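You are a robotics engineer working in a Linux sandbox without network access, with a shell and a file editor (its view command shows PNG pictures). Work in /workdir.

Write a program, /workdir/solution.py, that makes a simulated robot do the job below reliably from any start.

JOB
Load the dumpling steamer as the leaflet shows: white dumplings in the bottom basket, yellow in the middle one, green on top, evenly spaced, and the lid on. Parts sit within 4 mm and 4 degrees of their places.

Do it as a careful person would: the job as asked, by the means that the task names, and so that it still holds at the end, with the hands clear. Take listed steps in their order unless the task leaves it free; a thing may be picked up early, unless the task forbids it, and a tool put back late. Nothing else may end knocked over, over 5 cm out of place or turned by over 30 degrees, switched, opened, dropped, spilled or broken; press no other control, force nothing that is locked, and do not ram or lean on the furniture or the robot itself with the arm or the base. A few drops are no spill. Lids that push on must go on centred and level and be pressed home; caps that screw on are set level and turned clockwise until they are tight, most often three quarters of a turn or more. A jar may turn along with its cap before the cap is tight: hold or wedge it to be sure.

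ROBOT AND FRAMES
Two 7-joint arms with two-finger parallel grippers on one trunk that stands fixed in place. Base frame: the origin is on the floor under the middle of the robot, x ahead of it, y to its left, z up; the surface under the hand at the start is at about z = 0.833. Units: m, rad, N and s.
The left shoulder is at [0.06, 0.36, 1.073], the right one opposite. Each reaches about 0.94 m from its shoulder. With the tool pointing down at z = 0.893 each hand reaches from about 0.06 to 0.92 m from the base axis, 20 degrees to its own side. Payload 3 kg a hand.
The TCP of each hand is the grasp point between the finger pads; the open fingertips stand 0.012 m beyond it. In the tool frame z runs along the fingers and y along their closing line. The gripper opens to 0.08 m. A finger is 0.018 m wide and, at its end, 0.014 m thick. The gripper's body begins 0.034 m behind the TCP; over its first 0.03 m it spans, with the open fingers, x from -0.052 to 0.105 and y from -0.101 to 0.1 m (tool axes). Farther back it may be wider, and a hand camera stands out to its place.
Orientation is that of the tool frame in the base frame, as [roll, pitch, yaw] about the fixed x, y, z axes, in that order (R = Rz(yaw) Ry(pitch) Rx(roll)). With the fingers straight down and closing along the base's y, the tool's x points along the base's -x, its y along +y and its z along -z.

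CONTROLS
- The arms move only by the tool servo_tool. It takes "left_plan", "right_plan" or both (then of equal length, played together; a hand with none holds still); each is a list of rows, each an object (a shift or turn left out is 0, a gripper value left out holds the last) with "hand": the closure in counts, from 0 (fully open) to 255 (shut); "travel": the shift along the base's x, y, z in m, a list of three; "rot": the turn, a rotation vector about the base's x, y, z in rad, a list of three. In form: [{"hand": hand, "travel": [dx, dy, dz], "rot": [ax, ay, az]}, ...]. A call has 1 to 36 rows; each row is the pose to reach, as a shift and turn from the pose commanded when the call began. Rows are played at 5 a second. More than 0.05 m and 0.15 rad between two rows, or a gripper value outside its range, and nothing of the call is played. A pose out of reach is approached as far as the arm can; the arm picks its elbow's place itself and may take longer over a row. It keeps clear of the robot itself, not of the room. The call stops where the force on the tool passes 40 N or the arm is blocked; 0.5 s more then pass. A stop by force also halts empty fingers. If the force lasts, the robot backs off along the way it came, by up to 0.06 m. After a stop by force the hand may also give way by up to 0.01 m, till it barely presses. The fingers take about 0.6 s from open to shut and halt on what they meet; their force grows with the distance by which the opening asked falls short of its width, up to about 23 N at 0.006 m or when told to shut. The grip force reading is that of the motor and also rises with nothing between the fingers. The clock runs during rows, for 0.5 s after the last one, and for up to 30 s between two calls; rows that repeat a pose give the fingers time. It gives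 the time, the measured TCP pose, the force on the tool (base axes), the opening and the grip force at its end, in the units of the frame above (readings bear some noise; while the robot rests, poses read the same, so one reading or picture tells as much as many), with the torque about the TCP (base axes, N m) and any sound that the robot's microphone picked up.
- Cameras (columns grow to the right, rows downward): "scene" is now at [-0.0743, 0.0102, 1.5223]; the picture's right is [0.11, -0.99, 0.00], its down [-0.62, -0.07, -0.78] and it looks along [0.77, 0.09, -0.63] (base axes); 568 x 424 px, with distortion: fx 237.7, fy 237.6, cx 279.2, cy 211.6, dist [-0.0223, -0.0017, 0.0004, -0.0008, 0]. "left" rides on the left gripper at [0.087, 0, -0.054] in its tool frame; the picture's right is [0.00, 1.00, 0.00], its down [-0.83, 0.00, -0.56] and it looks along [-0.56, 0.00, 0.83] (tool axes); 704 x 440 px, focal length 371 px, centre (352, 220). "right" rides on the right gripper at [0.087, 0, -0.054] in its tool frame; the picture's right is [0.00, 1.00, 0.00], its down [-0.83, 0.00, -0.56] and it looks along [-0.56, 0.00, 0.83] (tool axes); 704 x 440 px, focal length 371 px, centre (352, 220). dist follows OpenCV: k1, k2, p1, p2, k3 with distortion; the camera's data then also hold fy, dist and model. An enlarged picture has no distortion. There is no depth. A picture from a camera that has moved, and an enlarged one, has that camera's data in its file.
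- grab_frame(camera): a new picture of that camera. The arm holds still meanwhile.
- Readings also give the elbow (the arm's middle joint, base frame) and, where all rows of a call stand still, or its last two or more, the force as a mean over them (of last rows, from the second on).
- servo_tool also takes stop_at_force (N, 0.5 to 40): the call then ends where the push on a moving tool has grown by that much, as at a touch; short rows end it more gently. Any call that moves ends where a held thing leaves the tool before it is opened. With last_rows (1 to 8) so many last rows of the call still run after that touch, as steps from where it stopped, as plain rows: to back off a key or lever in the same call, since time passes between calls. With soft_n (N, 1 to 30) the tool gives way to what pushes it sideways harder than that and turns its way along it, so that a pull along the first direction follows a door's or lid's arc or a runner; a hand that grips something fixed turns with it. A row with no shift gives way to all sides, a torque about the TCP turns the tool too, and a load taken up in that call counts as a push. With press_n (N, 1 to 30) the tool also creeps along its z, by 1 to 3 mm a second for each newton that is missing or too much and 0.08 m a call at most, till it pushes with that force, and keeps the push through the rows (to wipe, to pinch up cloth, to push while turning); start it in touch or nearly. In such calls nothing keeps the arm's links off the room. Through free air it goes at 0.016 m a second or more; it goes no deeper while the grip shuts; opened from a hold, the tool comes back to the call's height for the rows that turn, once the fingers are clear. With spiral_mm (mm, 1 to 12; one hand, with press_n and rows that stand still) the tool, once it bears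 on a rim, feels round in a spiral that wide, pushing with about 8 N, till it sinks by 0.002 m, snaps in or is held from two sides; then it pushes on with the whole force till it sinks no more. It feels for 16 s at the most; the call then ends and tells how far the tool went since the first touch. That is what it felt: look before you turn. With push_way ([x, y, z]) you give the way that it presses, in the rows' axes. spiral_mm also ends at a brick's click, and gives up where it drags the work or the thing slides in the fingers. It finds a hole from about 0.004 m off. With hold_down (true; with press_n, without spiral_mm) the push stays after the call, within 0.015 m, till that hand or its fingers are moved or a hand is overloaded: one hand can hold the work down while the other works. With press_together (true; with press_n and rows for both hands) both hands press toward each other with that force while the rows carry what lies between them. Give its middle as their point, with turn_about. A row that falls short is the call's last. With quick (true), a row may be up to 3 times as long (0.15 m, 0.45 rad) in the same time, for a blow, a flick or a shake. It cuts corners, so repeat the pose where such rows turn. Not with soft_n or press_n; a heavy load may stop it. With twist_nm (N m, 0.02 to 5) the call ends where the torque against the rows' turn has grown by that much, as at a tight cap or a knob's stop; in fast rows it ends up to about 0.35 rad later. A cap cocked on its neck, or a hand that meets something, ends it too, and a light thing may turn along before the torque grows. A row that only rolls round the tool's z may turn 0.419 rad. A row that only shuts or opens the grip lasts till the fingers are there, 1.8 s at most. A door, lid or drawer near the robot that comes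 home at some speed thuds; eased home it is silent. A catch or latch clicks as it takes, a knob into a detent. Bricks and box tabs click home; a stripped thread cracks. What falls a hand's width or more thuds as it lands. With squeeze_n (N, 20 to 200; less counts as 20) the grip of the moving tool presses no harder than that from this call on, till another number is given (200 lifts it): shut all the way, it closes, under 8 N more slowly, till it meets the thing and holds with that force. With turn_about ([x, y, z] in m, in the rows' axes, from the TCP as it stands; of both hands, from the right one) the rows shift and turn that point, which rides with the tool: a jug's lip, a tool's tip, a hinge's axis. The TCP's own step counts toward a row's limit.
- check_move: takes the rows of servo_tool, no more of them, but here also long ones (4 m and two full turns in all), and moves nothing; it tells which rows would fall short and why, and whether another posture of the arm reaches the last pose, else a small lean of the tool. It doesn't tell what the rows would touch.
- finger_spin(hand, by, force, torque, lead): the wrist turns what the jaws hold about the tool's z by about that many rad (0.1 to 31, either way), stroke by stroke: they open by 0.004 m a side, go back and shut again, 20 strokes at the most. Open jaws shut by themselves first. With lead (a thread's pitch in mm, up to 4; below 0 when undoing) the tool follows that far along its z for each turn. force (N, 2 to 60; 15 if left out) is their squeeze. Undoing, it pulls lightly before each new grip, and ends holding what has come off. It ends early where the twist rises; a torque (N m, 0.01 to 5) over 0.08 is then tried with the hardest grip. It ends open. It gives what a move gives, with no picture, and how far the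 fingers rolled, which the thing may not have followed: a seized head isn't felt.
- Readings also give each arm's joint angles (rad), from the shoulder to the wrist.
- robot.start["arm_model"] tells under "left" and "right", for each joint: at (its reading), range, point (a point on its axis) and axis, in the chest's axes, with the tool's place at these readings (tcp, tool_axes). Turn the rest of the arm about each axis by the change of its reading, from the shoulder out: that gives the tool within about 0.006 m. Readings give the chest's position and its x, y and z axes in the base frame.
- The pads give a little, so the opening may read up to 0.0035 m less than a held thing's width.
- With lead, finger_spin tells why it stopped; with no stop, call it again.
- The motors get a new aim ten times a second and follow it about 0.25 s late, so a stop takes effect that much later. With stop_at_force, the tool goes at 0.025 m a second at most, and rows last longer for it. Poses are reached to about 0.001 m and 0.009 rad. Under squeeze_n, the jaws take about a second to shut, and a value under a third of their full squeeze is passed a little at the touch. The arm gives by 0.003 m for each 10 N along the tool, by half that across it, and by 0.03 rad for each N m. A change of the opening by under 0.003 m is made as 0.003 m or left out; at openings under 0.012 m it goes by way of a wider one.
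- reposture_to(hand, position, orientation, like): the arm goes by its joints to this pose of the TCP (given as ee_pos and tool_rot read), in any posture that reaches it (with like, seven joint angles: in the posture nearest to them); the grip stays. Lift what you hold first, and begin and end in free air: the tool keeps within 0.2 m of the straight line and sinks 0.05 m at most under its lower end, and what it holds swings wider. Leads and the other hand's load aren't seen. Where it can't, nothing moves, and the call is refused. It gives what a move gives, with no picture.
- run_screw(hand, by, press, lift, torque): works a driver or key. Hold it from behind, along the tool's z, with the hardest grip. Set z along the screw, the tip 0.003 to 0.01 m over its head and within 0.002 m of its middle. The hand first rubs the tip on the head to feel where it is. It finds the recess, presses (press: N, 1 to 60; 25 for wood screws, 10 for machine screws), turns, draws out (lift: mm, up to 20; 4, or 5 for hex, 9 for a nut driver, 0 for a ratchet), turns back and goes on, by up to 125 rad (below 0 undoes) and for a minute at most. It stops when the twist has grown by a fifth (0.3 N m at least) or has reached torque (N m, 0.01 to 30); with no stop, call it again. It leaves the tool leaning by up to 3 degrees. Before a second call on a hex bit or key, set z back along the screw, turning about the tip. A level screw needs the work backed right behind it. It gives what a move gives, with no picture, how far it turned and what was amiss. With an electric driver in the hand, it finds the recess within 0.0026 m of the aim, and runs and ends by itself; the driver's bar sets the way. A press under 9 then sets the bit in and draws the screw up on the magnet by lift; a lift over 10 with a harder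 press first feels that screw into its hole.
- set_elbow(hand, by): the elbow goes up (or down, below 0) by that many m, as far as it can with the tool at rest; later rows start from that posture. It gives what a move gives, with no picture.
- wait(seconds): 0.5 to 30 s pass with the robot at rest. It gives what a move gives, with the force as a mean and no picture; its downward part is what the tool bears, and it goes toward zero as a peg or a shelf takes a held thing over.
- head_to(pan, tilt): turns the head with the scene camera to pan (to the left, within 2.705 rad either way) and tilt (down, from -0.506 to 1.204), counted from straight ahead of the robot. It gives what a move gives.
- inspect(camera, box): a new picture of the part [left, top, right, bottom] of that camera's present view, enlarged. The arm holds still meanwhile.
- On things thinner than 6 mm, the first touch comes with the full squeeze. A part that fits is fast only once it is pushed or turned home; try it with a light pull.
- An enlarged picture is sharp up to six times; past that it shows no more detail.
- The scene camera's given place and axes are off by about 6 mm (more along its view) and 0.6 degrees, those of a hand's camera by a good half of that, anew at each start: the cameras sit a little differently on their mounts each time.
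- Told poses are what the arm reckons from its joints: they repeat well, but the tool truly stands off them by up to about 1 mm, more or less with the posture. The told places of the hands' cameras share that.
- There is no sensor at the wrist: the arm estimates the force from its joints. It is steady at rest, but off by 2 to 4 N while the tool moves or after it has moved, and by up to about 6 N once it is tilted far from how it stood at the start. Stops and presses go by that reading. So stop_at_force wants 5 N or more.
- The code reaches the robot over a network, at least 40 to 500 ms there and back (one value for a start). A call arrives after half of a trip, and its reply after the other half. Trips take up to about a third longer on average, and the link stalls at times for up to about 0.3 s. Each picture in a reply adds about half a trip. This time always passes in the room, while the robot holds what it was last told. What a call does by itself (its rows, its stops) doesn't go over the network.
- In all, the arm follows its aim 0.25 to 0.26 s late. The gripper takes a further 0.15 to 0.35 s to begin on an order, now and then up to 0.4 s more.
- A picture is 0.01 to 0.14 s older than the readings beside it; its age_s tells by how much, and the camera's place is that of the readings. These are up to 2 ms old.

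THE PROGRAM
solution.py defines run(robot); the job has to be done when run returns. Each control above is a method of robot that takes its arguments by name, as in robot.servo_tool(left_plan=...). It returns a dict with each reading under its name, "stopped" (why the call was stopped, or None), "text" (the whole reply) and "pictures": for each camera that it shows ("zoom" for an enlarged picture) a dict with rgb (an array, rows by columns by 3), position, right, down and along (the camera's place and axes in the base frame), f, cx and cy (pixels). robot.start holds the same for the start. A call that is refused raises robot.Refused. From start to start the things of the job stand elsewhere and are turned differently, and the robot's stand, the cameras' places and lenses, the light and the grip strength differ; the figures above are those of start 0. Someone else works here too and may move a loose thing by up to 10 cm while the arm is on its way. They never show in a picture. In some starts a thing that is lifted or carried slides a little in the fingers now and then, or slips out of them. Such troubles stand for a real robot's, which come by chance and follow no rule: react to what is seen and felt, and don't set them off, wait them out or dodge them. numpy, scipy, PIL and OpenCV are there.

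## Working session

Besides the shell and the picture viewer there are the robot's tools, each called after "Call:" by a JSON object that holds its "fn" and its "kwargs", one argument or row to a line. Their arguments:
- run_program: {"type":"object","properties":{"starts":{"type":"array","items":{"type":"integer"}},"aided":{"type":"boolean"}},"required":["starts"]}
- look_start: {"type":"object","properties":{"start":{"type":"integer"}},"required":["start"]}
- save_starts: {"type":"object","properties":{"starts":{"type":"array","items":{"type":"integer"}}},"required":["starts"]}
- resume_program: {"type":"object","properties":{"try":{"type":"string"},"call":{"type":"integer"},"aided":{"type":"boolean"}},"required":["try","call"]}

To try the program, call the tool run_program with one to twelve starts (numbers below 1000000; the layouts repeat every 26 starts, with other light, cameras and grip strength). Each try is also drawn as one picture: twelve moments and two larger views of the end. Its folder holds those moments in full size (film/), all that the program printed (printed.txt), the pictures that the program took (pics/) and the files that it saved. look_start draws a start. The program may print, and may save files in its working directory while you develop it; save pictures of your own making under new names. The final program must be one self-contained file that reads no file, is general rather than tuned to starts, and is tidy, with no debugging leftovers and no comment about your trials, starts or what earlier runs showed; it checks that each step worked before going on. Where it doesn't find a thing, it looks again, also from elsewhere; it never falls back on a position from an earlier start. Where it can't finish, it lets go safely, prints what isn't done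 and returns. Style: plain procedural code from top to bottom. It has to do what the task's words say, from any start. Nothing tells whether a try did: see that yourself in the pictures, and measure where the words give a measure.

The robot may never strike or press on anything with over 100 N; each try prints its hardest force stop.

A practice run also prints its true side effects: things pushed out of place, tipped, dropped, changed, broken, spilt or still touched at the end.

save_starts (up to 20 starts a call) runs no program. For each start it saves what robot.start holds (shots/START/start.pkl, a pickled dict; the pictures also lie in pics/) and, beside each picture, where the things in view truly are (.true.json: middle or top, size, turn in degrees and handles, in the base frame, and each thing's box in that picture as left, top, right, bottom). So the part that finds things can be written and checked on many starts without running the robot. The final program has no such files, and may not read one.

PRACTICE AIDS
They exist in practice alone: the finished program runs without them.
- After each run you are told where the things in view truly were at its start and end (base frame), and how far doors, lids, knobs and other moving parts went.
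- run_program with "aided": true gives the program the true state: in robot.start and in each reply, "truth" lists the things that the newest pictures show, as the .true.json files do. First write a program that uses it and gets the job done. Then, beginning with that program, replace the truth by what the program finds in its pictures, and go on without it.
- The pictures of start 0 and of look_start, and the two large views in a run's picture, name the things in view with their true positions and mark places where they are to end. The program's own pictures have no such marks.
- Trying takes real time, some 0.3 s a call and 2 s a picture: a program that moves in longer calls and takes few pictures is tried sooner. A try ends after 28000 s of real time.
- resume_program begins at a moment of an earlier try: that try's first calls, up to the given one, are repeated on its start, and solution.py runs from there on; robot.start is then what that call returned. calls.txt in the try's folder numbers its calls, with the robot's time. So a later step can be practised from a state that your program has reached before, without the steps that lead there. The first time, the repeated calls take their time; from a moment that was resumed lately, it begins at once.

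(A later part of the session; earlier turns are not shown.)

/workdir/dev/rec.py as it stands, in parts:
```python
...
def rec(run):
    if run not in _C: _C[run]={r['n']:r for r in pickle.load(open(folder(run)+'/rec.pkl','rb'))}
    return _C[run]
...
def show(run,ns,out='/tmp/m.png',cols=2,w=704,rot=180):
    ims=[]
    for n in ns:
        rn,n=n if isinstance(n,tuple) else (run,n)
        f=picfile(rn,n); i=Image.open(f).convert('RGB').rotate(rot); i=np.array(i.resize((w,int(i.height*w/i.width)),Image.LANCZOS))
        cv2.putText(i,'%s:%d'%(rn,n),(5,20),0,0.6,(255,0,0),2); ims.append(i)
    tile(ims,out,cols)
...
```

```bash
cd /workdir && sed -n 720,1130p dev/src.py
```

```text
                return True
    job['mistakes'] = []
    return bool(loose(job, kind))


def look_closely(job, hand, thing):
    """Looks at a loose thing from near, and gives it as it is now; None if it isn't there."""
    dumpling = thing['kind'] in COLOURS
    for attempt in range(2):
        view = look_at(job, hand, thing['centre'], 0.16 if dumpling else 0.22, 0.15 + 0.25 * attempt, attempt)
        notice(job, view, COLOURS + (() if dumpling else (thing['kind'],)))
        found = nearest(loose(job, thing['kind']), thing['centre'], 0.03)
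        if found is not None and found is not thing:
            if dumpling:
                measure_dumpling(view, found)
            if found['support'] > 0.6:
                return found
    job['things'] = [other for other in job['things'] if apart(other['centre'], thing['centre']) > 0.03]
    job['mistakes'].append(thing['centre'])
    return None


def look_at_stack(job, hand, kind=None, wanted=0):
    """Measures the stack's top anew, with what lies in it; looks again if that is fewer dumplings than wanted.

    Given a kind, a part of that kind that is found to lie on the stack becomes its top.
    """
    seen = False
    for attempt in range(4):
        top = job['stack'][-1]
        seat = top['centre'] + (HEIGHT[kind] - FOOT) * UP if kind else top['centre']
        view = look_at(job, hand, seat, 0.2 + 0.06 * (attempt > 1 and not seen), 0.15, attempt)
        old = find_rings(view, top['kind'], top['centre'], 0.12, 0.05)[:1]
        new = find_rings(view, kind, seat, 0.12, 0.05)[:1] if kind else []
        ring = max(old + new, key=lambda ring: ring['support'], default=None)
        if ring is None or ring['support'] < 0.6:
            continue
        if old and ring is old[0]:
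            shift = (ring['centre'] - top['centre']) * [1, 1, 0]
            for part in job['stack']:
                part['centre'] = part['centre'] + shift
        else:
            job['stack'].append(ring)
        seen, job['inside'] = True, []
        if ring['kind'] == 'basket':
            waist = ring['centre'] + (WAIST - FLOOR) * UP
            for dumpling in find_dumplings(view, waist, 0.055, 0.001, 0.35):
                if apart(dumpling['centre'], waist) < 0.055:
                    measure_dumpling(view, dumpling, 0.001)
                    job['inside'].append(dumpling)
        if len(job['inside']) >= wanted:
            break
    return seen


def find_pot(job):
    """Finds the pot, and the direction of its handles from two views that agree."""
    angles = []
    for distance in (0.3, 0.36, 0.27, 0.33, 0.4):
        if not loose(job, 'pot') and not survey(job, 'pot', 1):
            return False
        pot = max(loose(job, 'pot'), key=lambda thing: thing['support'])
        view = look_at(job, 'left' if pot['centre'][1] > -0.1 else 'right', pot['centre'], distance, 0.45)
        job['things'] = [thing for thing in job['things'] if thing['kind'] != 'pot']
        for pot in find_rings(view, 'pot', pot['centre'], 0.1)[:1]:
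            angle = find_handles(view, pot)
            agreeing = [other for other in angles if abs(wrap(other - angle, np.pi)) < 0.03]
            if agreeing:
                pot['centre'][2] = TABLE + HEIGHT['pot']
                job['stack'], job['handles'] = [pot], angle + wrap(agreeing[0] - angle, np.pi) / 2
                return True
            angles.append(angle)
            job['things'].append(pot)
    return False


# ---------------------------------------------------------------- baskets and lid

def part_grips(part):
    """The grips on a part, in its own frame: a basket by its wall, the lid by its knob."""
    if part['kind'] == 'basket':
        yaws, tilts, sides = (a.ravel() for a in np.meshgrid(YAWS, np.radians([0, -7, 7, -14, 14]), [-1, 1]))
        rotations = tool(yaws, tilts)
        return 0.069 * sides[:, None] * rotations[..., 1] - 0.018 * UP - 0.004 * rotations[..., 2], rotations, tilts
    yaws, tilts = (a.ravel() for a in np.meshgrid(YAWS, np.radians([-50, -44, -37, -30, -20, 0, 20])))
    rotations = tool(yaws, tilts)
    return KNOB * UP - 0.0065 * rotations[..., 2], rotations, tilts / 3


def seat_of(job, kind):
    """Where the next part belongs: on the top rim, as near to the pot's axis as its play allows."""
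    top, pot = job['stack'][-1]['centre'], job['stack'][0]['centre']
    return top + ((pot - top) * [1, 1, 0]).clip(-0.0007, 0.0007) + (HEIGHT[kind] - FOOT) * UP


def plan_part(job, parts):
    """The best part, hand, grip and turn; a part that can't be turned into line at once is turned part of the way."""
    best, plan = -np.inf, None
    for part in parts:
        kind, period = part['kind'], 2 * np.pi / GRAIN_FOLD[part['kind']]
        offsets, rotations, tilts = part_grips(part)
        seat, lean = seat_of(job, kind), leaning(part['axis'])
        needed = wrap(job['handles'] - part['grain'] - 0.3, period) + 0.3
        for hand in SIDE:
            picks = merit(job, hand, part['centre'] + offsets @ lean.T, lean @ rotations, OPEN[kind], part, 0.015)
            usable = np.flatnonzero(np.isfinite(picks))
            for angle in (needed, needed - np.sign(needed) * period, needed / 2, 0.0) if len(usable) else ():
                spin = turn(angle * UP)
                puts = merit(job, hand, seat + offsets[usable] @ spin.T, spin @ rotations[usable], OPEN[kind],
                             {'centre': seat}, 0.015)
                score = picks[usable] + puts - 0.01 * abs(tilts[usable]) - 0.002 * abs(angle - needed)
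                score -= 0.1 * abs(wrap(angle - needed, period)) + 0.05 * apart(part['centre'], seat * [0.8, 1, 1])
                if score.max() > best:
                    best, i = score.max(), usable[score.argmax()]
                    plan = {'hand': hand, 'part': part, 'offset': offsets[i], 'rotation': rotations[i], 'spin': spin}
    return plan


def sight_ring(job, hand, ring, offset, rotation):
    """Goes to just above a grip on a ring; gives how far off the ring is seen from there, or None if it is gone."""
    if not travel(job, hand, ring['centre'] + offset + 0.07 * UP, rotation):
        return None
    lean = 0.05 if ring['axis'][2] < 0.9995 else 1e-4
    found = nearest(find_rings(look(job, hand), ring['kind'], ring['centre'], 0.02, lean)[:1], ring['centre'], 0.007)
    return None if found is None else (found['centre'] - ring['centre']) * [1, 1, 0]


def held_part(job, hand, kind, grip):
    """The centre and axis of the held part in the tool frame: those of grip, unless it is seen to have slid."""
    here, facing = pose(job, hand)
    view = look(job, hand)
    fits = [fit_ring(view, kind, here + facing @ grip[0] - sag * UP, [0.003, 0.003, 0.004, 0.04, 0.04], True)
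            for sag in (0.0, 0.004, 0.009)]
    ring = max(fits, key=lambda fit: fit['support'])
    centre, axis = facing.T @ (ring['centre'] - here), facing.T @ ring['axis']
    slid = length(centre - grip[0]) > 0.0025 or length(axis - grip[1]) > 0.03
    return (centre, axis) if slid and ring['support'] > 0.2 else grip


def carry_part(job, plan):
    """Takes a basket or the lid and seats it on the stack; one that won't seat goes back where it was.

    Seat and part are both sighted from the same place above the grip, so that the camera's errors cancel.
    """
    hand, part, kind = plan['hand'], plan['part'], plan['part']['kind']
    lean, seat, put = leaning(part['axis']), seat_of(job, kind), plan['spin'] @ plan['rotation']
    on_stack = apart(part['centre'], seat) < 0.05
    set_opening(job, hand, OPEN[kind])
    seat_shift = None if on_stack else sight_ring(job, hand, job['stack'][-1], plan['spin'] @ plan['offset'], put)
    shift = sight_ring(job, hand, part, lean @ plan['offset'], lean @ plan['rotation'])
    if shift is None or (seat_shift is None and not on_stack):
        return
    seat, centre = seat + (shift if on_stack else seat_shift), part['centre'] + shift
    if (lower(job, hand, centre + lean @ plan['offset'], lean @ plan['rotation']) > 0.004
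            or not 0.0025 < set_opening(job, hand, 0.0) < 0.028):
        let_go(job, hand, OPEN[kind])
        return
    origin = pose(job, hand)
    grip = (origin[1].T @ (centre - origin[0]), plan['rotation'].T @ UP)
    grip[0][1] = -plan['offset'] @ plan['rotation'][:, 1]
    job['things'] = [thing for thing in job['things'] if thing is not part]
    job['load'] = [np.r_[grip[0] + (0.075 - HEIGHT[kind]) * grip[1], 0.075]]
    if lift(job, hand, 0.02) and travel(job, hand, seat - put @ grip[0] + 0.025 * UP, put):
        for nudge in np.vstack([np.zeros((2, 3)), 0.0025 * circle(4)]):
            grip = held_part(job, hand, kind, grip)
            put = leaning(put @ grip[1]).T @ put
            if lower(job, hand, seat + nudge - put @ grip[0] - 0.001 * UP, put) < 0.0045 and holding(job, hand):
                let_go(job, hand, OPEN[kind])
                return
            if not lift(job, hand, 0.018):
                break
    put_back(job, hand, origin, OPEN[kind])


def seated(job, play):
    """Whether the top part sits level and right down on the one below, within play of where it belongs."""
    top = job['stack'][-1]
    seat = seat_of({'stack': job['stack'][:-1]}, top['kind'])
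    return abs(top['centre'][2] - seat[2]) < 0.003 and top['axis'][2] > np.cos(0.035) and apart(top['centre'], seat) < play


def stack_part(job, kind):
    """Puts a basket or the lid on the stack, with its slats or weave in line with the handles."""
    count, corrections = len(job['stack']) + 1, 0
    for _ in range(8):
        if len(job['stack']) < count:
            plan = survey(job, kind, 1) and plan_part(job, loose(job, kind))
            part = plan and look_closely(job, plan['hand'], plan['part'])
            plan = part and plan_part(job, [part])
            if not plan or not look_at_stack(job, plan['hand'], kind) or len(job['stack']) == count:
                continue
        else:
            corrections += 1
            job['inside'] = []
            plan = plan_part(job, [job['stack'].pop()])
        if not plan:
            return False
        carry_part(job, plan)
        if not look_at_stack(job, plan['hand'], kind):
            return False
        top = job['stack'][-1]
        if len(job['stack']) == count and seated(job, 0.0018 + 0.0005 * corrections):
            if abs(wrap(top['grain'] - job['handles'], 2 * np.pi / GRAIN_FOLD[kind])) < 0.04 + 0.01 * corrections:
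                top['centre'][2] = job['stack'][-2]['centre'][2] + HEIGHT[kind] - FOOT
                return True
    return False


# ---------------------------------------------------------------- dumplings

def dumpling_grips(job, hand, dumpling, opening):
    """For each tilt to the dumpling's axis and each depth of grip: the merit and rotation of the best yaw."""
    yaws, tilts, depths = np.meshgrid(YAWS, TILTS, DEPTHS, indexing='ij')
    rotations = leaning(dumpling['axis']) @ tool(yaws, tilts)
    positions = dumpling['centre'] - depths[..., None] * rotations[..., 2]
    level = (abs(rotations[..., 2, 1]) < 0.1) & (rotations[..., 2, 2] < -0.55)
    score = np.full(yaws.shape, -np.inf)
    score[level] = merit(job, hand, positions[level], rotations[level], opening, dumpling, 0.004)
    score -= 0.01 * abs(rotations[..., 2, 1]) + 0.001 * abs(tilts) + 30 * (depths - DEPTHS[0]) ** 2
    best = score.argmax(0)
    return score.max(0), np.take_along_axis(rotations, best[None, :, :, None, None], 0)[0]


def best_carry(picks, puts):
    """The best grip that does for taking up and for putting down: merit, both rotations, depth."""
    both = picks[0] + puts[0]
    best = np.unravel_index(both.argmax(), both.shape)
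    return {'merit': both[best], 'pick': picks[1][best], 'put': puts[1][best], 'depth': DEPTHS[best[1]]}


def places(job):
    """The three places in the top basket, as dumplings' centres."""
    top, pot = job['stack'][-1]['centre'], job['stack'][0]['centre']
    middle = top + (pot - top) * [0.5, 0.5, 0] + (WAIST - FLOOR) * UP
    return middle + PLACE_RADIUS * spokes(job['handles'] + PLACE_ANGLES)


def resting_spots(job, dumpling):
    """Free flat spots among the things on the table that both hands come near to, on the board if possible."""
    pot = job['stack'][0]['centre']
    spots = level_grid(pot * [1, 1, 0], 0.3, 0.01).reshape(-1, 3)
    inside = inside_board(job, spots)
    spots[:, 2] = TABLE + WAIST + BOARD_THICKNESS * (inside > 0)
    room = np.min([apart(spots, np.array([x, y, 0])) - outer for x, y, _, outer, _ in obstacles(job, None)], 0)
    stretch = np.max([apart(spots, shoulder) for shoulder in SHOULDER.values()], 0)
    score = room.clip(0, 0.075) - (stretch - 0.72).clip(0) + 0.03 * (inside > 0) - 0.1 * apart(spots, dumpling['centre'])
    score[(room < 0.04) | ((inside < 0.024) & (inside > -0.045)) | (spots[:, 0] < job['front'] + 0.02)] = -np.inf
    chosen = []
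    while len(chosen) < 6 and np.isfinite(score.max()):
        chosen.append(spots[score.argmax()])
        score[apart(spots, chosen[-1]) < 0.035] = -np.inf
    return chosen


def plan_dumpling(job, dumplings, targets, looked_with=None):
    """The next carry: straight to a place if any hand can, else to a spot from which one can."""
    picks = {(hand, i): dumpling_grips(job, hand, dumpling, OPEN['dumpling'])
             for hand in SIDE for i, dumpling in enumerate(dumplings)}
    others = {**job, 'inside': [d for d in job['inside'] if not any(d is moved for moved in dumplings[:1])]}
    puts = {(hand, j): dumpling_grips(others, hand, {'centre': target, 'axis': UP}, OPEN['release'])
            for hand in SIDE for j, target in enumerate(targets)}
    carries = [[max(({**best_carry(picks[hand, i], puts[hand, j]), 'hand': hand, 'dumpling': dumpling, 'target': target}
                     for hand in SIDE), key=lambda carry: carry['merit'] + 0.002 * (carry['hand'] == looked_with))
                for j, target in enumerate(targets)] for i, dumpling in enumerate(dumplings)]
    merits = np.array([[max(carry['merit'], -1) for carry in row] for row in carries])
    i, j = max(zip(*linear_sum_assignment(-merits)), key=lambda pair: merits[pair])
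    if merits[i, j] > -1:
        return {**carries[i][j], 'final': True}
    (hand, i), reachable = max(picks.items(), key=lambda item: item[1][0].max())
    for spot in resting_spots(job, dumplings[i]) if np.isfinite(reachable[0].max()) else ():
        rests = {h: dumpling_grips(job, h, {'centre': spot, 'axis': UP}, OPEN['dumpling']) for h in SIDE}
        carry = best_carry(reachable, rests[hand])
        onward = max(best_carry(rests[h], grips)['merit'] for (h, _), grips in puts.items())
        if np.isfinite(carry['merit'] + onward):
            return {**carry, 'hand': hand, 'dumpling': dumplings[i], 'target': spot, 'final': False}
    return None


def grip_gently(job, hand):
    """Closes on a dumpling in two small steps, till the pads just bear on it."""
    for touch in (0.037, 0.0362, 0.0355):
        set_opening(job, hand, set_opening(job, hand, touch) - 0.0022)
        job['readings'] = job['robot'].wait(seconds=0.5)
        if job['readings'][hand + '_finger_force'] > 0.7:
            return True
        set_opening(job, hand, OPEN['release'])
    return False


def sight_basket(job, hand):
    """How far off the top basket is seen from where the hand is, or None if it is gone."""
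    top = job['stack'][-1]['centre']
    rim = fit_ring(look(job, hand), 'basket', top, [0.004, 0.004, 0.001, 1e-4, 1e-4])
    return (rim['centre'] - top) * [1, 1, 0] if rim['support'] > 0.3 else None


def sight_dumpling(job, hand, dumpling):
    """How far off a dumpling on the table is seen from where the hand is, or None if it is gone."""
    view, slack = look(job, hand), [0.01, 0.01, 0.004]
    centre, support = fit_outline([view], dumpling['centre'], dumpling['axis'], slack)
    if support < 0.5 or apart(centre, dumpling['centre']) > 0.006:
        return None
    return fit_outline([view, dumpling['view']], dumpling['centre'], dumpling['axis'], slack)[0] - dumpling['centre']


def carry_dumpling(job, plan):
    """Takes a dumpling and sets it down at the plan's target; True if it was let go there."""
    hand, dumpling, grip = plan['hand'], plan['dumpling'], plan['depth'] * UP
    in_basket = any(dumpling is other for other in job['inside'])
    width = OPEN['release'] if in_basket else OPEN['dumpling']
    position, target = dumpling['centre'] - plan['pick'] @ grip, plan['target'] - plan['put'] @ grip
    set_opening(job, hand, width)
    if not travel(job, hand, position + (0.075 if in_basket else 0.05) * UP, plan['pick']):
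        return False
    shift = sight_basket(job, hand) if in_basket else sight_dumpling(job, hand, dumpling)
    if shift is None:
        return False
    if lower(job, hand, position + shift, plan['pick']) > 0.004 or not grip_gently(job, hand):
        let_go(job, hand, width)
        return False
    origin = pose(job, hand)
    job['things'] = [thing for thing in job['things'] if thing is not dumpling]
    job['inside'] = [thing for thing in job['inside'] if thing is not dumpling]
    job['load'] = [np.r_[grip + plan['put'].T @ (0.011 * UP), 0.02]]
    if lift(job, hand, 0.045) and travel(job, hand, target + (0.075 if plan['final'] else 0.04) * UP, plan['put']):
        shift = sight_basket(job, hand) if plan['final'] else np.zeros(3)
        if shift is not None and lower(job, hand, target + shift - 0.0005 * UP, plan['put']) < 0.005:
            let_go(job, hand, OPEN['release'])
            return True
    put_back(job, hand, origin, OPEN['release'])
    return False


def fill_basket(job, colour):
    """Brings three dumplings of a colour to their places in the top basket."""
    corrections, outdated = 0, True
    for _ in range(18):
        targets, strays = [], list(job['inside'])
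        for place in places(job):
            dumpling = nearest([d for d in strays if d['axis'] is UP], place, min(0.0024 + 0.0003 * corrections, 0.0036))
            strays = [d for d in strays if d is not dumpling]
            targets += [place] * (dumpling is None)
        if not targets:
            return True
        if strays:
            corrections += 1
            plan = plan_dumpling(job, strays[:1], [min(targets, key=lambda place: apart(place, strays[0]['centre']))])
        else:
            if outdated or len(loose(job, colour)) < len(targets):
                survey(job, colour, len(targets))
            plan = loose(job, colour) and plan_dumpling(job, loose(job, colour), targets)
            if plan:
                hand = plan['hand']
                dumpling = look_closely(job, hand, plan['dumpling'])
                plan = dumpling and plan_dumpling(job, [dumpling], [plan['target']] if plan['final'] else targets, hand)
        placed = bool(plan) and carry_dumpling(job, plan) and plan['final']
        outdated = not placed
        if not look_at_stack(job, plan['hand'] if plan else 'left', None, len(job['inside']) + placed):
            return False
    return False


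# ---------------------------------------------------------------- the job

def run(robot):
    job = {'robot': robot, 'readings': robot.start, 'busy': set(SIDE), 'load': [],
           'cameras': {hand: {'shifts': [], 'mount': np.zeros(6)} for hand in SIDE},
           'things': [], 'mistakes': [], 'board': None, 'stack': [], 'handles': None, 'inside': [], 'front': None}
    steps = [(stack_part, 'basket'), (fill_basket, 'white'), (stack_part, 'basket'), (fill_basket, 'yellow'),
             (stack_part, 'basket'), (fill_basket, 'green'), (stack_part, 'lid')]
    if calibrate(job, 'left') and calibrate(job, 'right') and find_pot(job):
        survey(job, 'basket', 3)
        survey(job, 'lid', 1)
        level_camera(job, 'right')
        level_camera(job, 'left')
        job['front'] = min(thing['centre'][0] - (0.019 if thing['kind'] in COLOURS else 0.072)
                           for thing in job['things'] + job['stack'])
        while steps and steps[0][0](job, steps[0][1]):
            steps.pop(0)
    for hand in list(job['busy']):
        park(job, hand)
    print('Not done: ' + ', '.join(what for _, what in steps) if steps else 'The steamer is loaded.')
```

```bash
cd /workdir && cp dev/src.py solution.py && cat dev/mk.sh dev/wrap.py dev/ed.py dev/score.py dev/rec.py && cat dev/t23.py dev/t24.py && cat dev/x2.py
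```

```text
#!/bin/bash
cd /workdir
{ cat dev/src.py; echo; echo "_LOUD='calibrate level_camera find_pot survey look_closely look_at_stack stack_part carry_part fill_basket carry_dumpling park put_back'"
echo "_RESULT='plan_part plan_dumpling held_part sight_ring sight_basket sight_dumpling grip_gently lower seated find_handles'"; cat dev/wrap.py; cat "$@" </dev/null; } > solution.py
python -m py_compile solution.py && echo made


# ================= debug wrapper
import pickle as _pk, time as _time, traceback as _tb
_D = {'n': 0, 'stack': [], 'rec': [], 'truth': None, 't': 0.0, 'job': None, 'f': None}
np.set_printoptions(precision=4, suppress=True, linewidth=220)
def _log(*a):
    _D['f'].write('%3d %6.1f %s%s\n' % (_D['n'], _D['t'], '  ' * len(_D['stack']), ' '.join(str(x) for x in a))); _D['f'].flush()
class _Proxy:
    def __init__(s, r): s.r = r; s.start = r.start; s.Refused = r.Refused
    def __getattr__(s, name):
        def call(**kw):
            _D['n'] += 1
            out = getattr(s.r, name)(**kw)
            _D['t'] = out.get('time_s', _D['t'])
            if 'truth' in out and name == 'grab_frame': _D['truth'] = out['truth']
            job = _D['job']
            _D['rec'].append({'n': _D['n'], 'name': name, 'stack': list(_D['stack']), 'kw': kw, 'out': {k: v for k, v in out.items() if k != 'pictures'},
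                              'pics': {c: {k: v for k, v in p.items() if k != 'rgb'} for c, p in out.get('pictures', {}).items()},
                              'cams': {h: (c['mount'].copy(), list(c['shifts'])) for h, c in job['cameras'].items()} if job else {}, 'poses': {h: pose(job, h) for h in SIDE} if job else {}})
            if name in ('servo_tool', 'wait'):
                h = 'left' if 'left_plan' in kw else 'right' if 'right_plan' in kw else _D.get('h', 'left'); _D['h'] = h
                R = Rotation.from_euler('xyz', out[h + '_tool_rot']).as_matrix()
                _log('.', name[:5], h, len(kw.get(h + '_plan', [])), np.array(out[h + '_ee_pos']), _desc(R), 'open %.1f ff %.1f' % (out[h + '_opening'] * 1e3, out[h + '_finger_force']),
                     'F', np.round(out[h + '_wrist_force'], 1), ('STOP ' + out['stopped'][:60]) if out['stopped'] else '', 'SHORT' if 'short' in out['text'] else '',
                     [l for l in out['text'].split('\n') if 'sound' in l or 'heard' in l] or '')
            else: _log('.', name, kw)
            return out
        return call
def _desc(R): return '%.0f/%.0f' % (np.degrees(np.arctan2(-R[0, 1], R[1, 1])), np.degrees(np.arcsin(-R[2, 0])))
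def _tr(t):
    T = [x for x in _D['truth'] or [] if t['kind'] in x['name'] and apart(np.array(x['centre']), t['centre']) < 0.03]
    if not T: return ''
    off = 0.005 if t['kind'] in COLOURS else 0
    x = min(T, key=lambda x: length(np.array(x['centre']) - t['centre'] - (0.005 if off else -0.025) * UP))
    z = x['centre'][2] - 0.005 if off else x['foot_top_z'][1] - (0.017 if t['kind'] == 'lid' else 0)
    return ' [err %s yaw %s tilt %s]' % (np.round((t['centre'] - np.r_[x['centre'][:2], z]) * 1e3, 1), x['yaw'], x['tilt'])
def _s(x):
    if isinstance(x, dict) and 'kind' in x:
        return '<%s %s lean %.1f sup %.2f%s%s>%s' % (x['kind'], x['centre'], np.degrees(np.arccos(min(1, x.get('axis', UP)[2]))), x.get('support', -1),
            ' grain %.1f' % np.degrees(x['grain']) if x.get('grain') is not None else '', ' crown %.2f' % x['crown'] if 'crown' in x else '', _tr(x))
    if isinstance(x, dict) and 'pick' in x: return 'PLAN %s %s pick %s put %s depth %.4f merit %.4f target %s final %s' % (x['hand'], _s(x['dumpling']), _desc(x['pick']), _desc(x['put']), x['depth'], x['merit'], x['target'], x['final'])
    if isinstance(x, dict) and 'spin' in x: return 'PLAN %s %s pick %s put %s' % (x['hand'], _s(x['part']), _desc(x['rotation']), _desc(x['spin'] @ x['rotation']))
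    if isinstance(x, dict) and 'rgb' in x: return 'view'
    if isinstance(x, dict) and 'robot' in x: return ''
    if isinstance(x, (list, tuple)): return '(' + ', '.join(_s(y) for y in x) + ')' if len(x) < 4 else '[%d]' % len(x)
    if isinstance(x, np.ndarray) and x.shape == (3, 3): return _desc(x)
    if isinstance(x, float): return '%.4f' % x
    return str(x)
def _wrap(name, quiet=False):
    f = globals()[name]
    def g(*a, **k):
        if a and isinstance(a[0], dict) and 'robot' in a[0] and _D['job'] is None: _D['job'] = a[0]
        if not quiet: _log('>', name, *[_s(x) for x in a if not name.startswith('plan')])
        _D['stack'].append(name); t0 = _time.process_time()
        try: r = f(*a, **k)
        finally: _D['stack'].pop()
        if not quiet or quiet == 1 or r is False: _log('<', name, _s(r), 'cpu %.1f' % (_time.process_time() - t0))
        job = _D['job']
        if name == 'look_at_stack':
            for t in job['stack'][-1:] + job['inside']: _log('      =', _s(t), ('off %.1f' % (1e3 * apart(places(job), t['centre']).min())) if t['kind'] in COLOURS else '')
        if name == 'survey':
            _log('      =', ' '.join('%s(%.3f,%.3f)' % (t['kind'][:3], *t['centre'][:2]) for t in job['things']), job['board'])
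        if name == 'find_pot': _log('      =', [_s(t) for t in job['stack']], np.degrees(job['handles'] or 0))
        if name in ('calibrate', 'level_camera'): _log('      =', job['cameras'][a[1]]['mount'] * 1e3)
        if name in ('fill_basket', 'stack_part'):
            T = [t for t in _D['truth'] or [] if 'board' not in t['name'] and apart(np.array(t['centre']), job['stack'][0]['centre']) < 0.07]
            _log('      TRUTH', [(t['name'][:9], t['centre'], t['yaw'], t['tilt']) for t in T])
        return r
    globals()[name] = g
for _n in _LOUD.split():
    if _n in globals(): _wrap(_n)
for _n in _RESULT.split():
    if _n in globals(): _wrap(_n, 1)
for _n in 'move travel'.split(): _wrap(_n, 2)
_run = run
def run(robot):
    _D['f'] = open('log.txt', 'w')
    try: _run(_Proxy(robot))
    except Exception: _log(_tb.format_exc()); print(_tb.format_exc()[-600:])
    _pk.dump(_D['rec'], open('rec.pkl', 'wb'))
    print('calls', _D['n'], 'time', _D['t'], 'cpu %.0f' % _time.process_time())
import re
class Src:
    def __init__(s): s.t=open('/workdir/dev/src.py').read()
    def fn(s,name,new):
        m=re.search(r'^def %s\(.*?(?=^def |^# -----|\Z)'%name,s.t,re.S|re.M); assert m,name
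        s.t=s.t[:m.start()]+(new.strip('\n')+'\n\n\n' if new.strip() else '')+s.t[m.end():]
    def rep(s,a,b):
        assert s.t.count(a)==1,(s.t.count(a),a); s.t=s.t.replace(a,b)
    def save(s): open('/workdir/dev/src.py','w').write(s.t.rstrip('\n')+'\n')
import sys,glob,re,pickle,numpy as np
def score(d):
    L=open(d+'/log.txt').read().split('\n')
    try: R=pickle.load(open(d+'/rec.pkl','rb'))
    except Exception: R=[]
    last={}
    for r in R:
        for t in r['out'].get('truth') or []:
            last[t.get('id',t['name'])]=t
    out=d.split('/')[-1].ljust(16)
    Ts=[eval(l.split('TRUTH')[1]) for l in L if 'TRUTH' in l]
    pot=[t for t in last.values() if 'pot' in t['name']]
    if pot and Ts:
        p=np.array(pot[0]['centre'][:2]); rings={}; dum={}
        for T in Ts:
            for n,c,yaw,tilt in T:
                c=np.array(c)
                if 'bamboo' in n: rings[int(round((c[2]-0.924)/0.048))]=(c,yaw,tilt)
                elif 'pot' not in n:
                    k=int(round((c[2]-0.921)/0.049)); a=int(np.round((np.degrees(np.arctan2(*(c[:2]-p)[::-1]))-90)/120))%3
                    dum[k,a]=(c,tilt,n)
        out+='rings '+' '.join('%.1f/%d'%(1e3*np.linalg.norm(c[:2]-p),abs((yaw+45)%90-45)) for k,(c,yaw,tilt) in sorted(rings.items()))+' | dump '
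        for (k,a),(c,tilt,n) in sorted(dum.items()):
            o=0.034*np.array([np.cos(np.radians(90+120*a)),np.sin(np.radians(90+120*a))]); e=1e3*np.linalg.norm(c[:2]-p-o)
            if k in rings:
                y=np.radians((rings[k][1]+45)%90-45); ob=np.array([[np.cos(y),-np.sin(y)],[np.sin(y),np.cos(y)]])@o
                e=max(e,1e3*np.linalg.norm(c[:2]-rings[k][0][:2]-ob))
            out+='%s%.1f%s '%(n[0] if a==0 else '',e,'(t%d)'%tilt if tilt>3 else '')
    cnt=lambda s:sum(s in l for l in L)
    out+='| parts %d dumps %d surveys %d short %d back %d false %d none %d tb %d'%(cnt('> carry_part'),cnt('> carry_dumpling'),cnt('> survey'),cnt('SHORT'),cnt('> put_back'),cnt('< move False'),sum(bool(re.search(r'< \w+ None',l)) and not re.search('park|carry_part|level_cam|put_back',l) for l in L),cnt('Traceback'))
    print(out)
for a in sys.argv[1:]:
    for d in sorted(glob.glob('/workdir/runs/%s*'%a),key=lambda d:int(d.split('start')[-1])): score(d)
import sys,pickle,glob,numpy as np,cv2
sys.path.insert(0,'/workdir/dev')
import src
from src import *
from PIL import Image
np.set_printoptions(precision=4,suppress=True,linewidth=200)
_C={}
def folder(run): return glob.glob('/workdir/runs/%s'%(run.replace('_','_start') if '_' in run else run+'*'))[0]
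def rec(run):
    if run not in _C: _C[run]={r['n']:r for r in pickle.load(open(folder(run)+'/rec.pkl','rb'))}
    return _C[run]
def picfile(run,n):
    files=sorted([f for f in glob.glob(folder(run)+'/pics/*.png') if not f.split('/')[-1].startswith('000')],key=lambda f:int(f.split('/')[-1].split('_')[0]))
    ns=[k for k,r in rec(run).items() if r['pics']]
    return files[len(files)-len(ns)+ns.index(n)]
def getview(run,n):
    r=rec(run)[n]; (h,p),=r['pics'].items(); p=dict(p); p['rgb']=np.array(Image.open(picfile(run,n)).convert('RGB'))
    if 'cams' in r:
        m,sh=r['cams'][h]; p['position']=p['position']-np.median(sh+[p['position']-r['poses'][h][0]-r['poses'][h][1]@CAMERA],0)
    else: m=r['mounts'][h] if r['mounts'].get(h) is not None else np.zeros(6)
    v=make_view(p,m); v['pose']=r['poses'][h]; v['truth']=r['out'].get('truth'); v['hand']=h; v['pic']=p; v['stack']=r['stack']
    return v
def show(run,ns,out='/tmp/m.png',cols=2,w=704,rot=180):
    ims=[]
    for n in ns:
        rn,n=n if isinstance(n,tuple) else (run,n)
        f=picfile(rn,n); i=Image.open(f).convert('RGB').rotate(rot); i=np.array(i.resize((w,int(i.height*w/i.width)),Image.LANCZOS))
        cv2.putText(i,'%s:%d'%(rn,n),(5,20),0,0.6,(255,0,0),2); ims.append(i)
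    tile(ims,out,cols)
def tile(ims,out='/tmp/m.png',cols=2):
    H=max(i.shape[0] for i in ims); W=max(i.shape[1] for i in ims); S=np.zeros((H*((len(ims)+cols-1)//cols),W*cols,3),np.uint8)
    for k,i in enumerate(ims): S[(k//cols)*H:(k//cols)*H+i.shape[0],(k%cols)*W:(k%cols)*W+i.shape[1]]=i
    Image.fromarray(S).save(out)
def draw(v,pts,col=(255,0,0),im=None,s=2):
    if im is None: im=cv2.resize(v['rgb'].astype(np.uint8),None,fx=s,fy=s,interpolation=cv2.INTER_CUBIC)
    for u in project(v,pts).reshape(-1,2): cv2.circle(im,tuple(np.round((u+0.5)*s-0.5).clip(-9999,9999).astype(int).tolist()),1,col,-1)
    return im
def outline(v,c,axis=UP):
    body=np.concatenate([r*circle(60)+h*UP for r,h in DUMPLING])@leaning(axis).T
    return c+body[(project(v,c+body)@circle(60)[:,:2].T).argmax(0)]
if __name__=='__main__':
    show(sys.argv[1],[int(a) for a in sys.argv[4:]],cols=int(sys.argv[2]),w=int(sys.argv[3]))
from rec import *
def overturned():
    out=[]
    for run in ['019_%d'%s for s in (0,3,5,7,12,13)]:
        ns=[n for n,r in rec(run).items() if r['pics']]
        for n in ns[2:-1]:
            v=getview(run,n)
            T=[t for t in v['truth'] if 'dumpling' in t['name'] and 'board' not in t['name'] and t['tilt']>40]
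            if not T: continue
            t=min(T,key=lambda t:length(project(v,np.array(t['centre']))-v['middle']-[0,62]))
            out.append((run,n,v,t))
    return out
def crop(v,c,s=3,h=60,im=None):
    u=project(v,c); im=cv2.resize(v['rgb'].astype(np.uint8),None,fx=s,fy=s,interpolation=cv2.INTER_CUBIC) if im is None else im
    return cv2.getRectSubPix(im,(2*h*s,2*h*s),tuple(((u+0.5)*s).tolist()))
if __name__=='__main__':
    ims=[]
    for run,n,v,t in overturned():
        i=crop(v,np.array(t['centre'])+0.004*UP,2); cv2.putText(i,'%s:%d t%d'%(run[4:],n,t['tilt']),(3,14),0,0.5,(255,0,0),1); ims.append(i)
    print(len(ims)); tile(ims[:40],cols=8)
from t23 import *
import time
src.DUMPLING[:]=[(0.0150,-0.009),(0.0178,-0.0068),(0.0191,0.0),(0.0186,0.004),(0.0162,0.0098),(0.010,0.0152),(0.0050,0.019)]
DUMPLING=src.DUMPLING
def find_lie(view,middle,floor,faint=0.01):
    best=(-1,); normals=circle(48)[:,:2]; per={}
    for tilt,count in ((87,48),(139,48),(179,1)):
        for axis in np.sin(np.radians(tilt))*circle(count)+np.cos(np.radians(tilt))*UP:
            out=circle(48)@leaning(axis).T
            body=np.concatenate([r*out+h*axis for r,h in DUMPLING])
            centre=on_plane(view,project(view,middle-0.003*axis),(floor-body[:,2].min())*UP)
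            shifts=project(view,level_grid(centre,0.0035,0.0005).reshape(-1,3))-project(view,centre)
            pix=project(view,centre+body); edge=(pix@normals.T).argmax(0)
            rim=pix[48:96]; t=np.roll(rim,-1,0)-np.roll(rim,1,0); rn=t[:,::-1]*[1,-1]/length(t)[:,None]
            def power(p,n):
                q=p+shifts[:,None]; s=sample(view['du'],q)*n[:,:1]+sample(view['dv'],q)*n[:,1:]
                return s
            a=length(power(pix[edge],normals)); a=(a/(a+0.03)).mean(1)
            inner=~np.isin(np.arange(48,96),edge)&(length(rim[:,None]-pix[edge][None]).min(1)>2.5)
            if tilt>90 and inner.sum()>5:
                b=length(gaussian_filter1d(power(rim,rn),1.0,axis=1,mode='wrap'))[:,inner]; b=(b/(b+faint)).mean(1)
            else: b=0*a+0.4
            sc=a+0.5*b; k=sc.argmax()
            if sc[k]>per.get(tilt,(0,))[0]: per[tilt]=(sc[k],a[k],b[k])
            if sc[k]>best[0]: best=(sc[k],level_grid(centre,0.0035,0.0005).reshape(-1,3)[k],axis,per,tilt)
    return best
if __name__=='__main__':
  ims=[]
  for run,n,v,t in overturned():
    c=np.array(t['centre']); 
    ds=find_dumplings(v,np.r_[c[:2],TABLE+WAIST+0.005],0.03)
    d=nearest(ds,c,0.012)
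    if d is None: print(run,n,'not found'); continue
    s0=d['support']; c0=d['centre'].copy()
    t0=time.time(); b=find_lie(v,on_plane(v,project(v,c0+0.002*UP),(TABLE+0.018)*UP),TABLE)
    print(run,n,t['tilt'],d['kind'],'sup0 %.2f'%s0,'| tilt',b[4],'az %.0f'%(np.degrees(np.arctan2(b[2][1],b[2][0]))),{k:np.round(x,2).tolist() for k,x in b[3].items()},np.round((b[1]+0.005*b[2]-c)*1e3,1),'%.1fs'%(time.time()-t0))
    im=draw(v,outline(v,b[1],b[2]),s=2); im=draw(v,b[1]-0.0068*b[2]+0.0178*circle(30)@leaning(b[2]).T,(0,0,255),im)
    i=crop(v,c+0.004*UP,2,im=im); cv2.putText(i,'%s:%d t%d'%(run[4:],n,t['tilt']),(3,14),0,0.5,(255,0,0),1); ims.append(i)
  tile(ims,cols=8)

def _run(robot):
    job = {'robot': robot, 'readings': robot.wait(seconds=0.5), 'busy': set(SIDE), 'load': [],
           'cameras': {hand: {'shifts': [], 'mount': np.zeros(6)} for hand in SIDE},
           'things': [], 'mistakes': [], 'board': None, 'stack': [], 'handles': None, 'inside': [], 'front': None}
    h = 'right'
    calibrate(job, h)
    def truth():
        return [t for t in robot.grab_frame(camera=h)['truth'] if 'dumpling' in t['name'] and 'board' not in t['name']]
    ds = [t for t in robot.start['truth'] if 'dumpling' in t['name'] and 'board' not in t['name'] and t['centre'][2] > 0.853 and t['tilt'] < 3]
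    ds.sort(key=lambda t: t['centre'][0])
    R = tool(np.radians(-45))
    for k, t in enumerate(ds[:5]):
        c = np.r_[t['centre'][:2], 0.859]
        set_opening(job, h, 0.046); travel(job, h, c + 0.05 * UP, R); move(job, h, c, R, 0.01)
        set_opening(job, h, set_opening(job, h, 0.0376) - 0.0022)
        lift(job, h, 0.05)
        spot = np.array([0.66 + 0.04 * (k % 3), -0.40 - 0.05 * (k % 2), 0.96]); travel(job, h, spot, tool(0.3 * k - 0.4, 0.2))
        set_opening(job, h, 0.046)
    travel(job, h, np.array([0.68, -0.35, 1.15]), tool(0.0, -0.4))
    for t in truth():
        if t['tilt'] > 40:
            for attempt in range(2):
                look_at(job, h, np.array(t['centre']) + 0.003 * UP, 0.16, 0.15 + 0.25 * attempt, attempt)
    travel(job, h, np.array([0.6, -0.25, 1.17]), tool(0.0)); look(job, h)
    job['readings'] = robot.wait(seconds=0.5)
```

Call:
{"fn": "run_program", "kwargs": {
  "starts": [7]
}}

```text
start 7: the program ran to its end; ended at 737 s after 395 calls; force stops 0; side effects: none; picture: runs/020_start7/film.png
truly, at the start (base frame, m): bamboo basket middle [0.665, 0.18, 0.861], turned -90.0 degrees; white dumpling middle [0.611, -0.135, 0.855], turned -90.0 degrees; white dumpling middle [0.677, -0.201, 0.855], turned -50.0 degrees; white dumpling middle [0.763, -0.291, 0.855], turned 50.0 degrees; bamboo basket middle [0.84, 0.18, 0.861], turned -55.0 degrees; yellow dumpling middle [0.611, -0.201, 0.855], turned -90.0 degrees; yellow dumpling middle [0.677, -0.267, 0.855], turned -50.0 degrees; yellow dumpling middle [0.743, -0.134, 0.855], turned -10.0 degrees; bamboo basket middle [0.752, 0.333, 0.861], turned -20.0 degrees; green dumpling middle [0.611, -0.267, 0.855], turned -90.0 degrees; green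 dumpling middle [0.677, -0.135, 0.855], turned -50.0 degrees; green dumpling middle [0.743, -0.2, 0.855], turned -10.0 degrees; bamboo lid middle [0.907, -0.246, 0.854], turned -104.0 degrees; steamer pot middle [0.76, 0.015, 0.868], turned 0.0 degrees; dumpling board middle [0.677, -0.201, 0.837], turned -90.0 degrees
truly, at the end (base frame, m): bamboo basket middle [0.759, 0.014, 0.924], turned 2.0 degrees; white dumpling middle [0.789, -0.001, 0.921], turned 20.0 degrees; bamboo basket middle [0.758, 0.015, 0.973], turned 0.0 degrees; yellow dumpling middle [0.759, 0.049, 0.97], turned 1.0 degrees; yellow dumpling middle [0.788, 0.0, 0.97], turned -70.0 degrees; bamboo basket middle [0.759, 0.015, 1.022], turned 1.0 degrees; green dumpling middle [0.789, -0.002, 1.019], turned -70.0 degrees; green dumpling middle [0.758, 0.05, 1.019], turned 30.0 degrees; green dumpling middle [0.728, 0.0, 1.019], turned 5.0 degrees; bamboo lid middle [0.759, 0.016, 1.064], turned -90.0 degrees
truly, parts that move: middle fridge door turns from 0 (shut) to 105 (open) degrees: 0 at the start, 0 to 0 on the way, 0 at the end
The steamer is loaded.
```

```bash
cd /workdir/dev && export OMP_NUM_THREADS=1 OPENBLAS_NUM_THREADS=1 && cat > t26.py <<'E'
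from rec import *
ns=[]
for run in ('017_0','017_11','017_16','017_3'):
    k=[n for n,r in rec(run).items() if r['pics'] and r['stack'][-1]=='sight_basket']
    ns+=[(run,n) for n in k[::3][:3]]
show(None,ns,cols=3,w=560)
E
python t26.py; grep -h "servo" ../runs/019_*/log.txt ../runs/018_*/log.txt | grep " 1 \[" | grep -o "open [0-9.]* ff [0-9.-]*" | awk '$2<39' | sort | uniq -c | awk '{printf "%s/%s ",$3,$5}'
```

```text
28.3/13.0 28.6/11.8 28.7/13.3 28.8/12.7 32.5/3.4 33.3/2.3 33.5/0.9 33.5/1.2 33.5/1.4 33.5/1.6 33.5/2.7 33.6/0.8 33.6/1.3 33.6/1.4 33.6/1.5 33.6/2.3 33.7/1.2 33.7/1.7 33.8/0.3 33.8/0.7 33.8/0.8 33.8/0.9 33.8/1.1 33.8/1.6 33.8/1.7 33.9/0.5 33.9/0.6 33.9/0.8 33.9/1.1 33.9/1.2 33.9/1.3 33.9/1.5 33.9/2.0 34.0/0.9 34.0/1.0 34.0/1.1 34.0/1.2 34.0/1.3 34.0/1.4 34.0/1.5 34.0/1.6 34.0/1.7 34.0/1.9 34.0/2.2 34.1/0.1 34.1/0.2 34.1/0.4 34.1/0.5 34.1/0.6 34.1/0.7 34.1/0.8 34.1/0.9 34.1/1.0 34.1/1.5 34.1/1.7 34.1/1.8 34.1/2.0 34.1/2.1 34.2/0.8 34.2/1.0 34.2/1.1 34.2/1.2 34.2/1.3 34.2/1.4 34.2/1.5 34.2/1.6 34.2/1.7 34.2/1.8 34.2/2.0 34.2/2.1 34.2/2.2 34.2/2.5 34.3/0.3 34.3/0.9 34.3/1.0 34.3/1.1 34.3/1.2 34.3/1.3 34.3/1.5 34.3/1.6 34.3/1.7 34.3/2.0 34.3/2.1 34.3/2.2 34.3/2.3 34.4/0.1 34.4/0.2 34.4/0.4 34.4/0.5 34.4/0.6 34.4/0.7 34.4/0.8 34.4/0.9 34.4/1.1 34.4/1.2 34.4/1.3 34.4/1.4 34.4/1.5 34.4/1.6 34.4/1.7 34.4/1.8 34.4/1.9 34.5/0.7 34.5/1.1 34.6/0.2 34.6/0.4 34.6/0.8 34.6/1.0 34.6/1.1 34.6/1.2 34.6/1.3 34.6/1.4 34.6/1.5 34.6/1.6 34.6/1.8 34.7/0.1 34.7/0.2 34.7/0.3 34.7/0.5 34.7/0.6 34.7/0.7 34.7/0.8 34.7/0.9 34.7/1.0 34.7/1.1 34.7/1.2 34.7/1.3 34.7/1.4 34.7/1.5 34.7/1.6 34.7/1.7 34.7/1.8 34.7/1.9 34.8/0.6 34.8/0.7 34.8/0.8 34.8/0.9 34.8/1.0 34.8/1.1 34.8/1.2 34.8/1.3 34.8/1.4 34.8/1.5 34.8/1.7 34.8/2.0 34.9/0.0 34.9/0.3 34.9/0.7 34.9/0.9 34.9/1.0 34.9/1.1 34.9/1.2 34.9/1.3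 34.9/1.4 34.9/1.5 34.9/1.6 34.9/1.7 34.9/2.1 35.0/0.0 35.0/0.2 35.0/0.4 35.0/0.6 35.0/0.7 35.0/0.8 35.0/0.9 35.0/1.0 35.0/1.1 35.0/1.2 35.0/1.3 35.0/1.4 35.0/1.5 35.0/1.6 35.0/1.7 35.1/0.2 35.1/0.6 35.1/0.7 35.1/0.8 35.1/0.9 35.1/1.0 35.1/1.2 35.1/1.3 35.2/0.1 35.2/0.4 35.2/0.7 35.2/0.8 35.2/1.0 35.2/1.1 35.2/1.2 35.2/1.3 35.2/1.4 35.3/0.1 35.3/0.3 35.3/0.4 35.3/0.5 35.3/0.6 35.3/0.7 35.3/0.8 35.3/0.9 35.3/1.0 35.3/1.1 35.3/1.2 35.3/1.3 35.3/1.4 35.3/1.5 35.3/1.6 35.3/1.8 35.4/0.7 35.5/0.1 35.5/0.2 35.5/0.3 35.5/0.4 35.5/0.5 35.5/0.6 35.5/0.7 35.5/0.8 35.5/0.9 35.5/1.0 35.5/1.1 35.5/1.3 35.5/1.6 35.6/0.1 35.6/0.3 35.6/1.0 35.6/1.2 35.7/0.1 35.7/0.2 35.7/0.3 35.7/0.4 35.7/0.5 35.7/0.6 35.7/0.7 35.7/0.8 35.7/0.9 35.7/1.0 35.7/1.1 35.7/1.2 35.8/0.1 35.8/0.2 35.8/0.3 35.8/0.4 35.8/0.5 35.8/0.6 35.8/0.7 35.8/0.9 35.8/1.0 35.9/0.1 35.9/0.2 35.9/0.3 35.9/0.4 35.9/0.5 35.9/0.6 35.9/0.8 35.9/0.9 36.0/0.0 36.0/0.1 36.0/0.2 36.0/0.4 36.0/0.5 36.0/0.6 36.0/0.7 36.0/0.8 36.0/0.9 36.0/1.2 36.0/1.3 36.1/0.1 36.1/0.4 36.1/0.5 36.1/0.7 36.1/0.8 36.2/0.0 36.2/0.2 36.2/0.5 36.2/0.6 36.3/0.0 36.3/0.1 36.3/0.3 36.3/0.4 36.3/0.5 36.3/0.7 36.4/0.0 36.4/0.1 36.4/0.3 36.4/1.1 36.5/0.0 36.5/0.1 36.5/0.2 36.5/0.3 36.5/0.4 36.5/0.5 36.5/0.6 36.5/0.7 36.5/0.9 36.5/1.1 36.6/0.0 36.6/0.1 36.6/0.2 36.7/0.0 36.7/0.1 36.7/0.2 36.7/0.3 36.7/0.4 36.7/0.6 36.7/0.7 36.7/0.9 36.9/0.0 36.9/0.1 36.9/0.2 36.9/0.3 36.9/0.4 36.9/0.8 37.0/0.0 37.0/0.1 37.0/0.2 37.0/0.4 37.0/0.5 37.1/0.0 37.1/0.1 37.2/0.0 37.2/0.1 37.2/0.2 37.3/0.0 37.3/0.1 37.3/0.2 37.4/0.0 37.4/0.1 37.4/0.2 37.5/0.0 37.5/0.1 37.6/0.0 37.6/0.1 37.6/0.2 37.7/0.0 37.7/0.1 37.8/0.0 37.8/0.1 37.8/0.2 37.8/0.4 37.9/0.0 37.9/0.1 37.9/0.2 38.0/0.0 38.0/0.1 38.0/0.2 38.1/0.0 38.1/0.1 38.1/0.2 38.2/0.0 38.2/0.1 38.2/0.2 38.3/0.0 38.3/0.1 38.4/0.0 38.4/0.1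 38.5/0.0 38.5/0.1 38.5/0.2 38.6/0.0 38.6/0.1 38.7/0.0 38.7/0.1 38.7/0.2 38.8/0.0 38.8/0.1 38.8/0.2 38.9/0.0 38.9/0.1 
```

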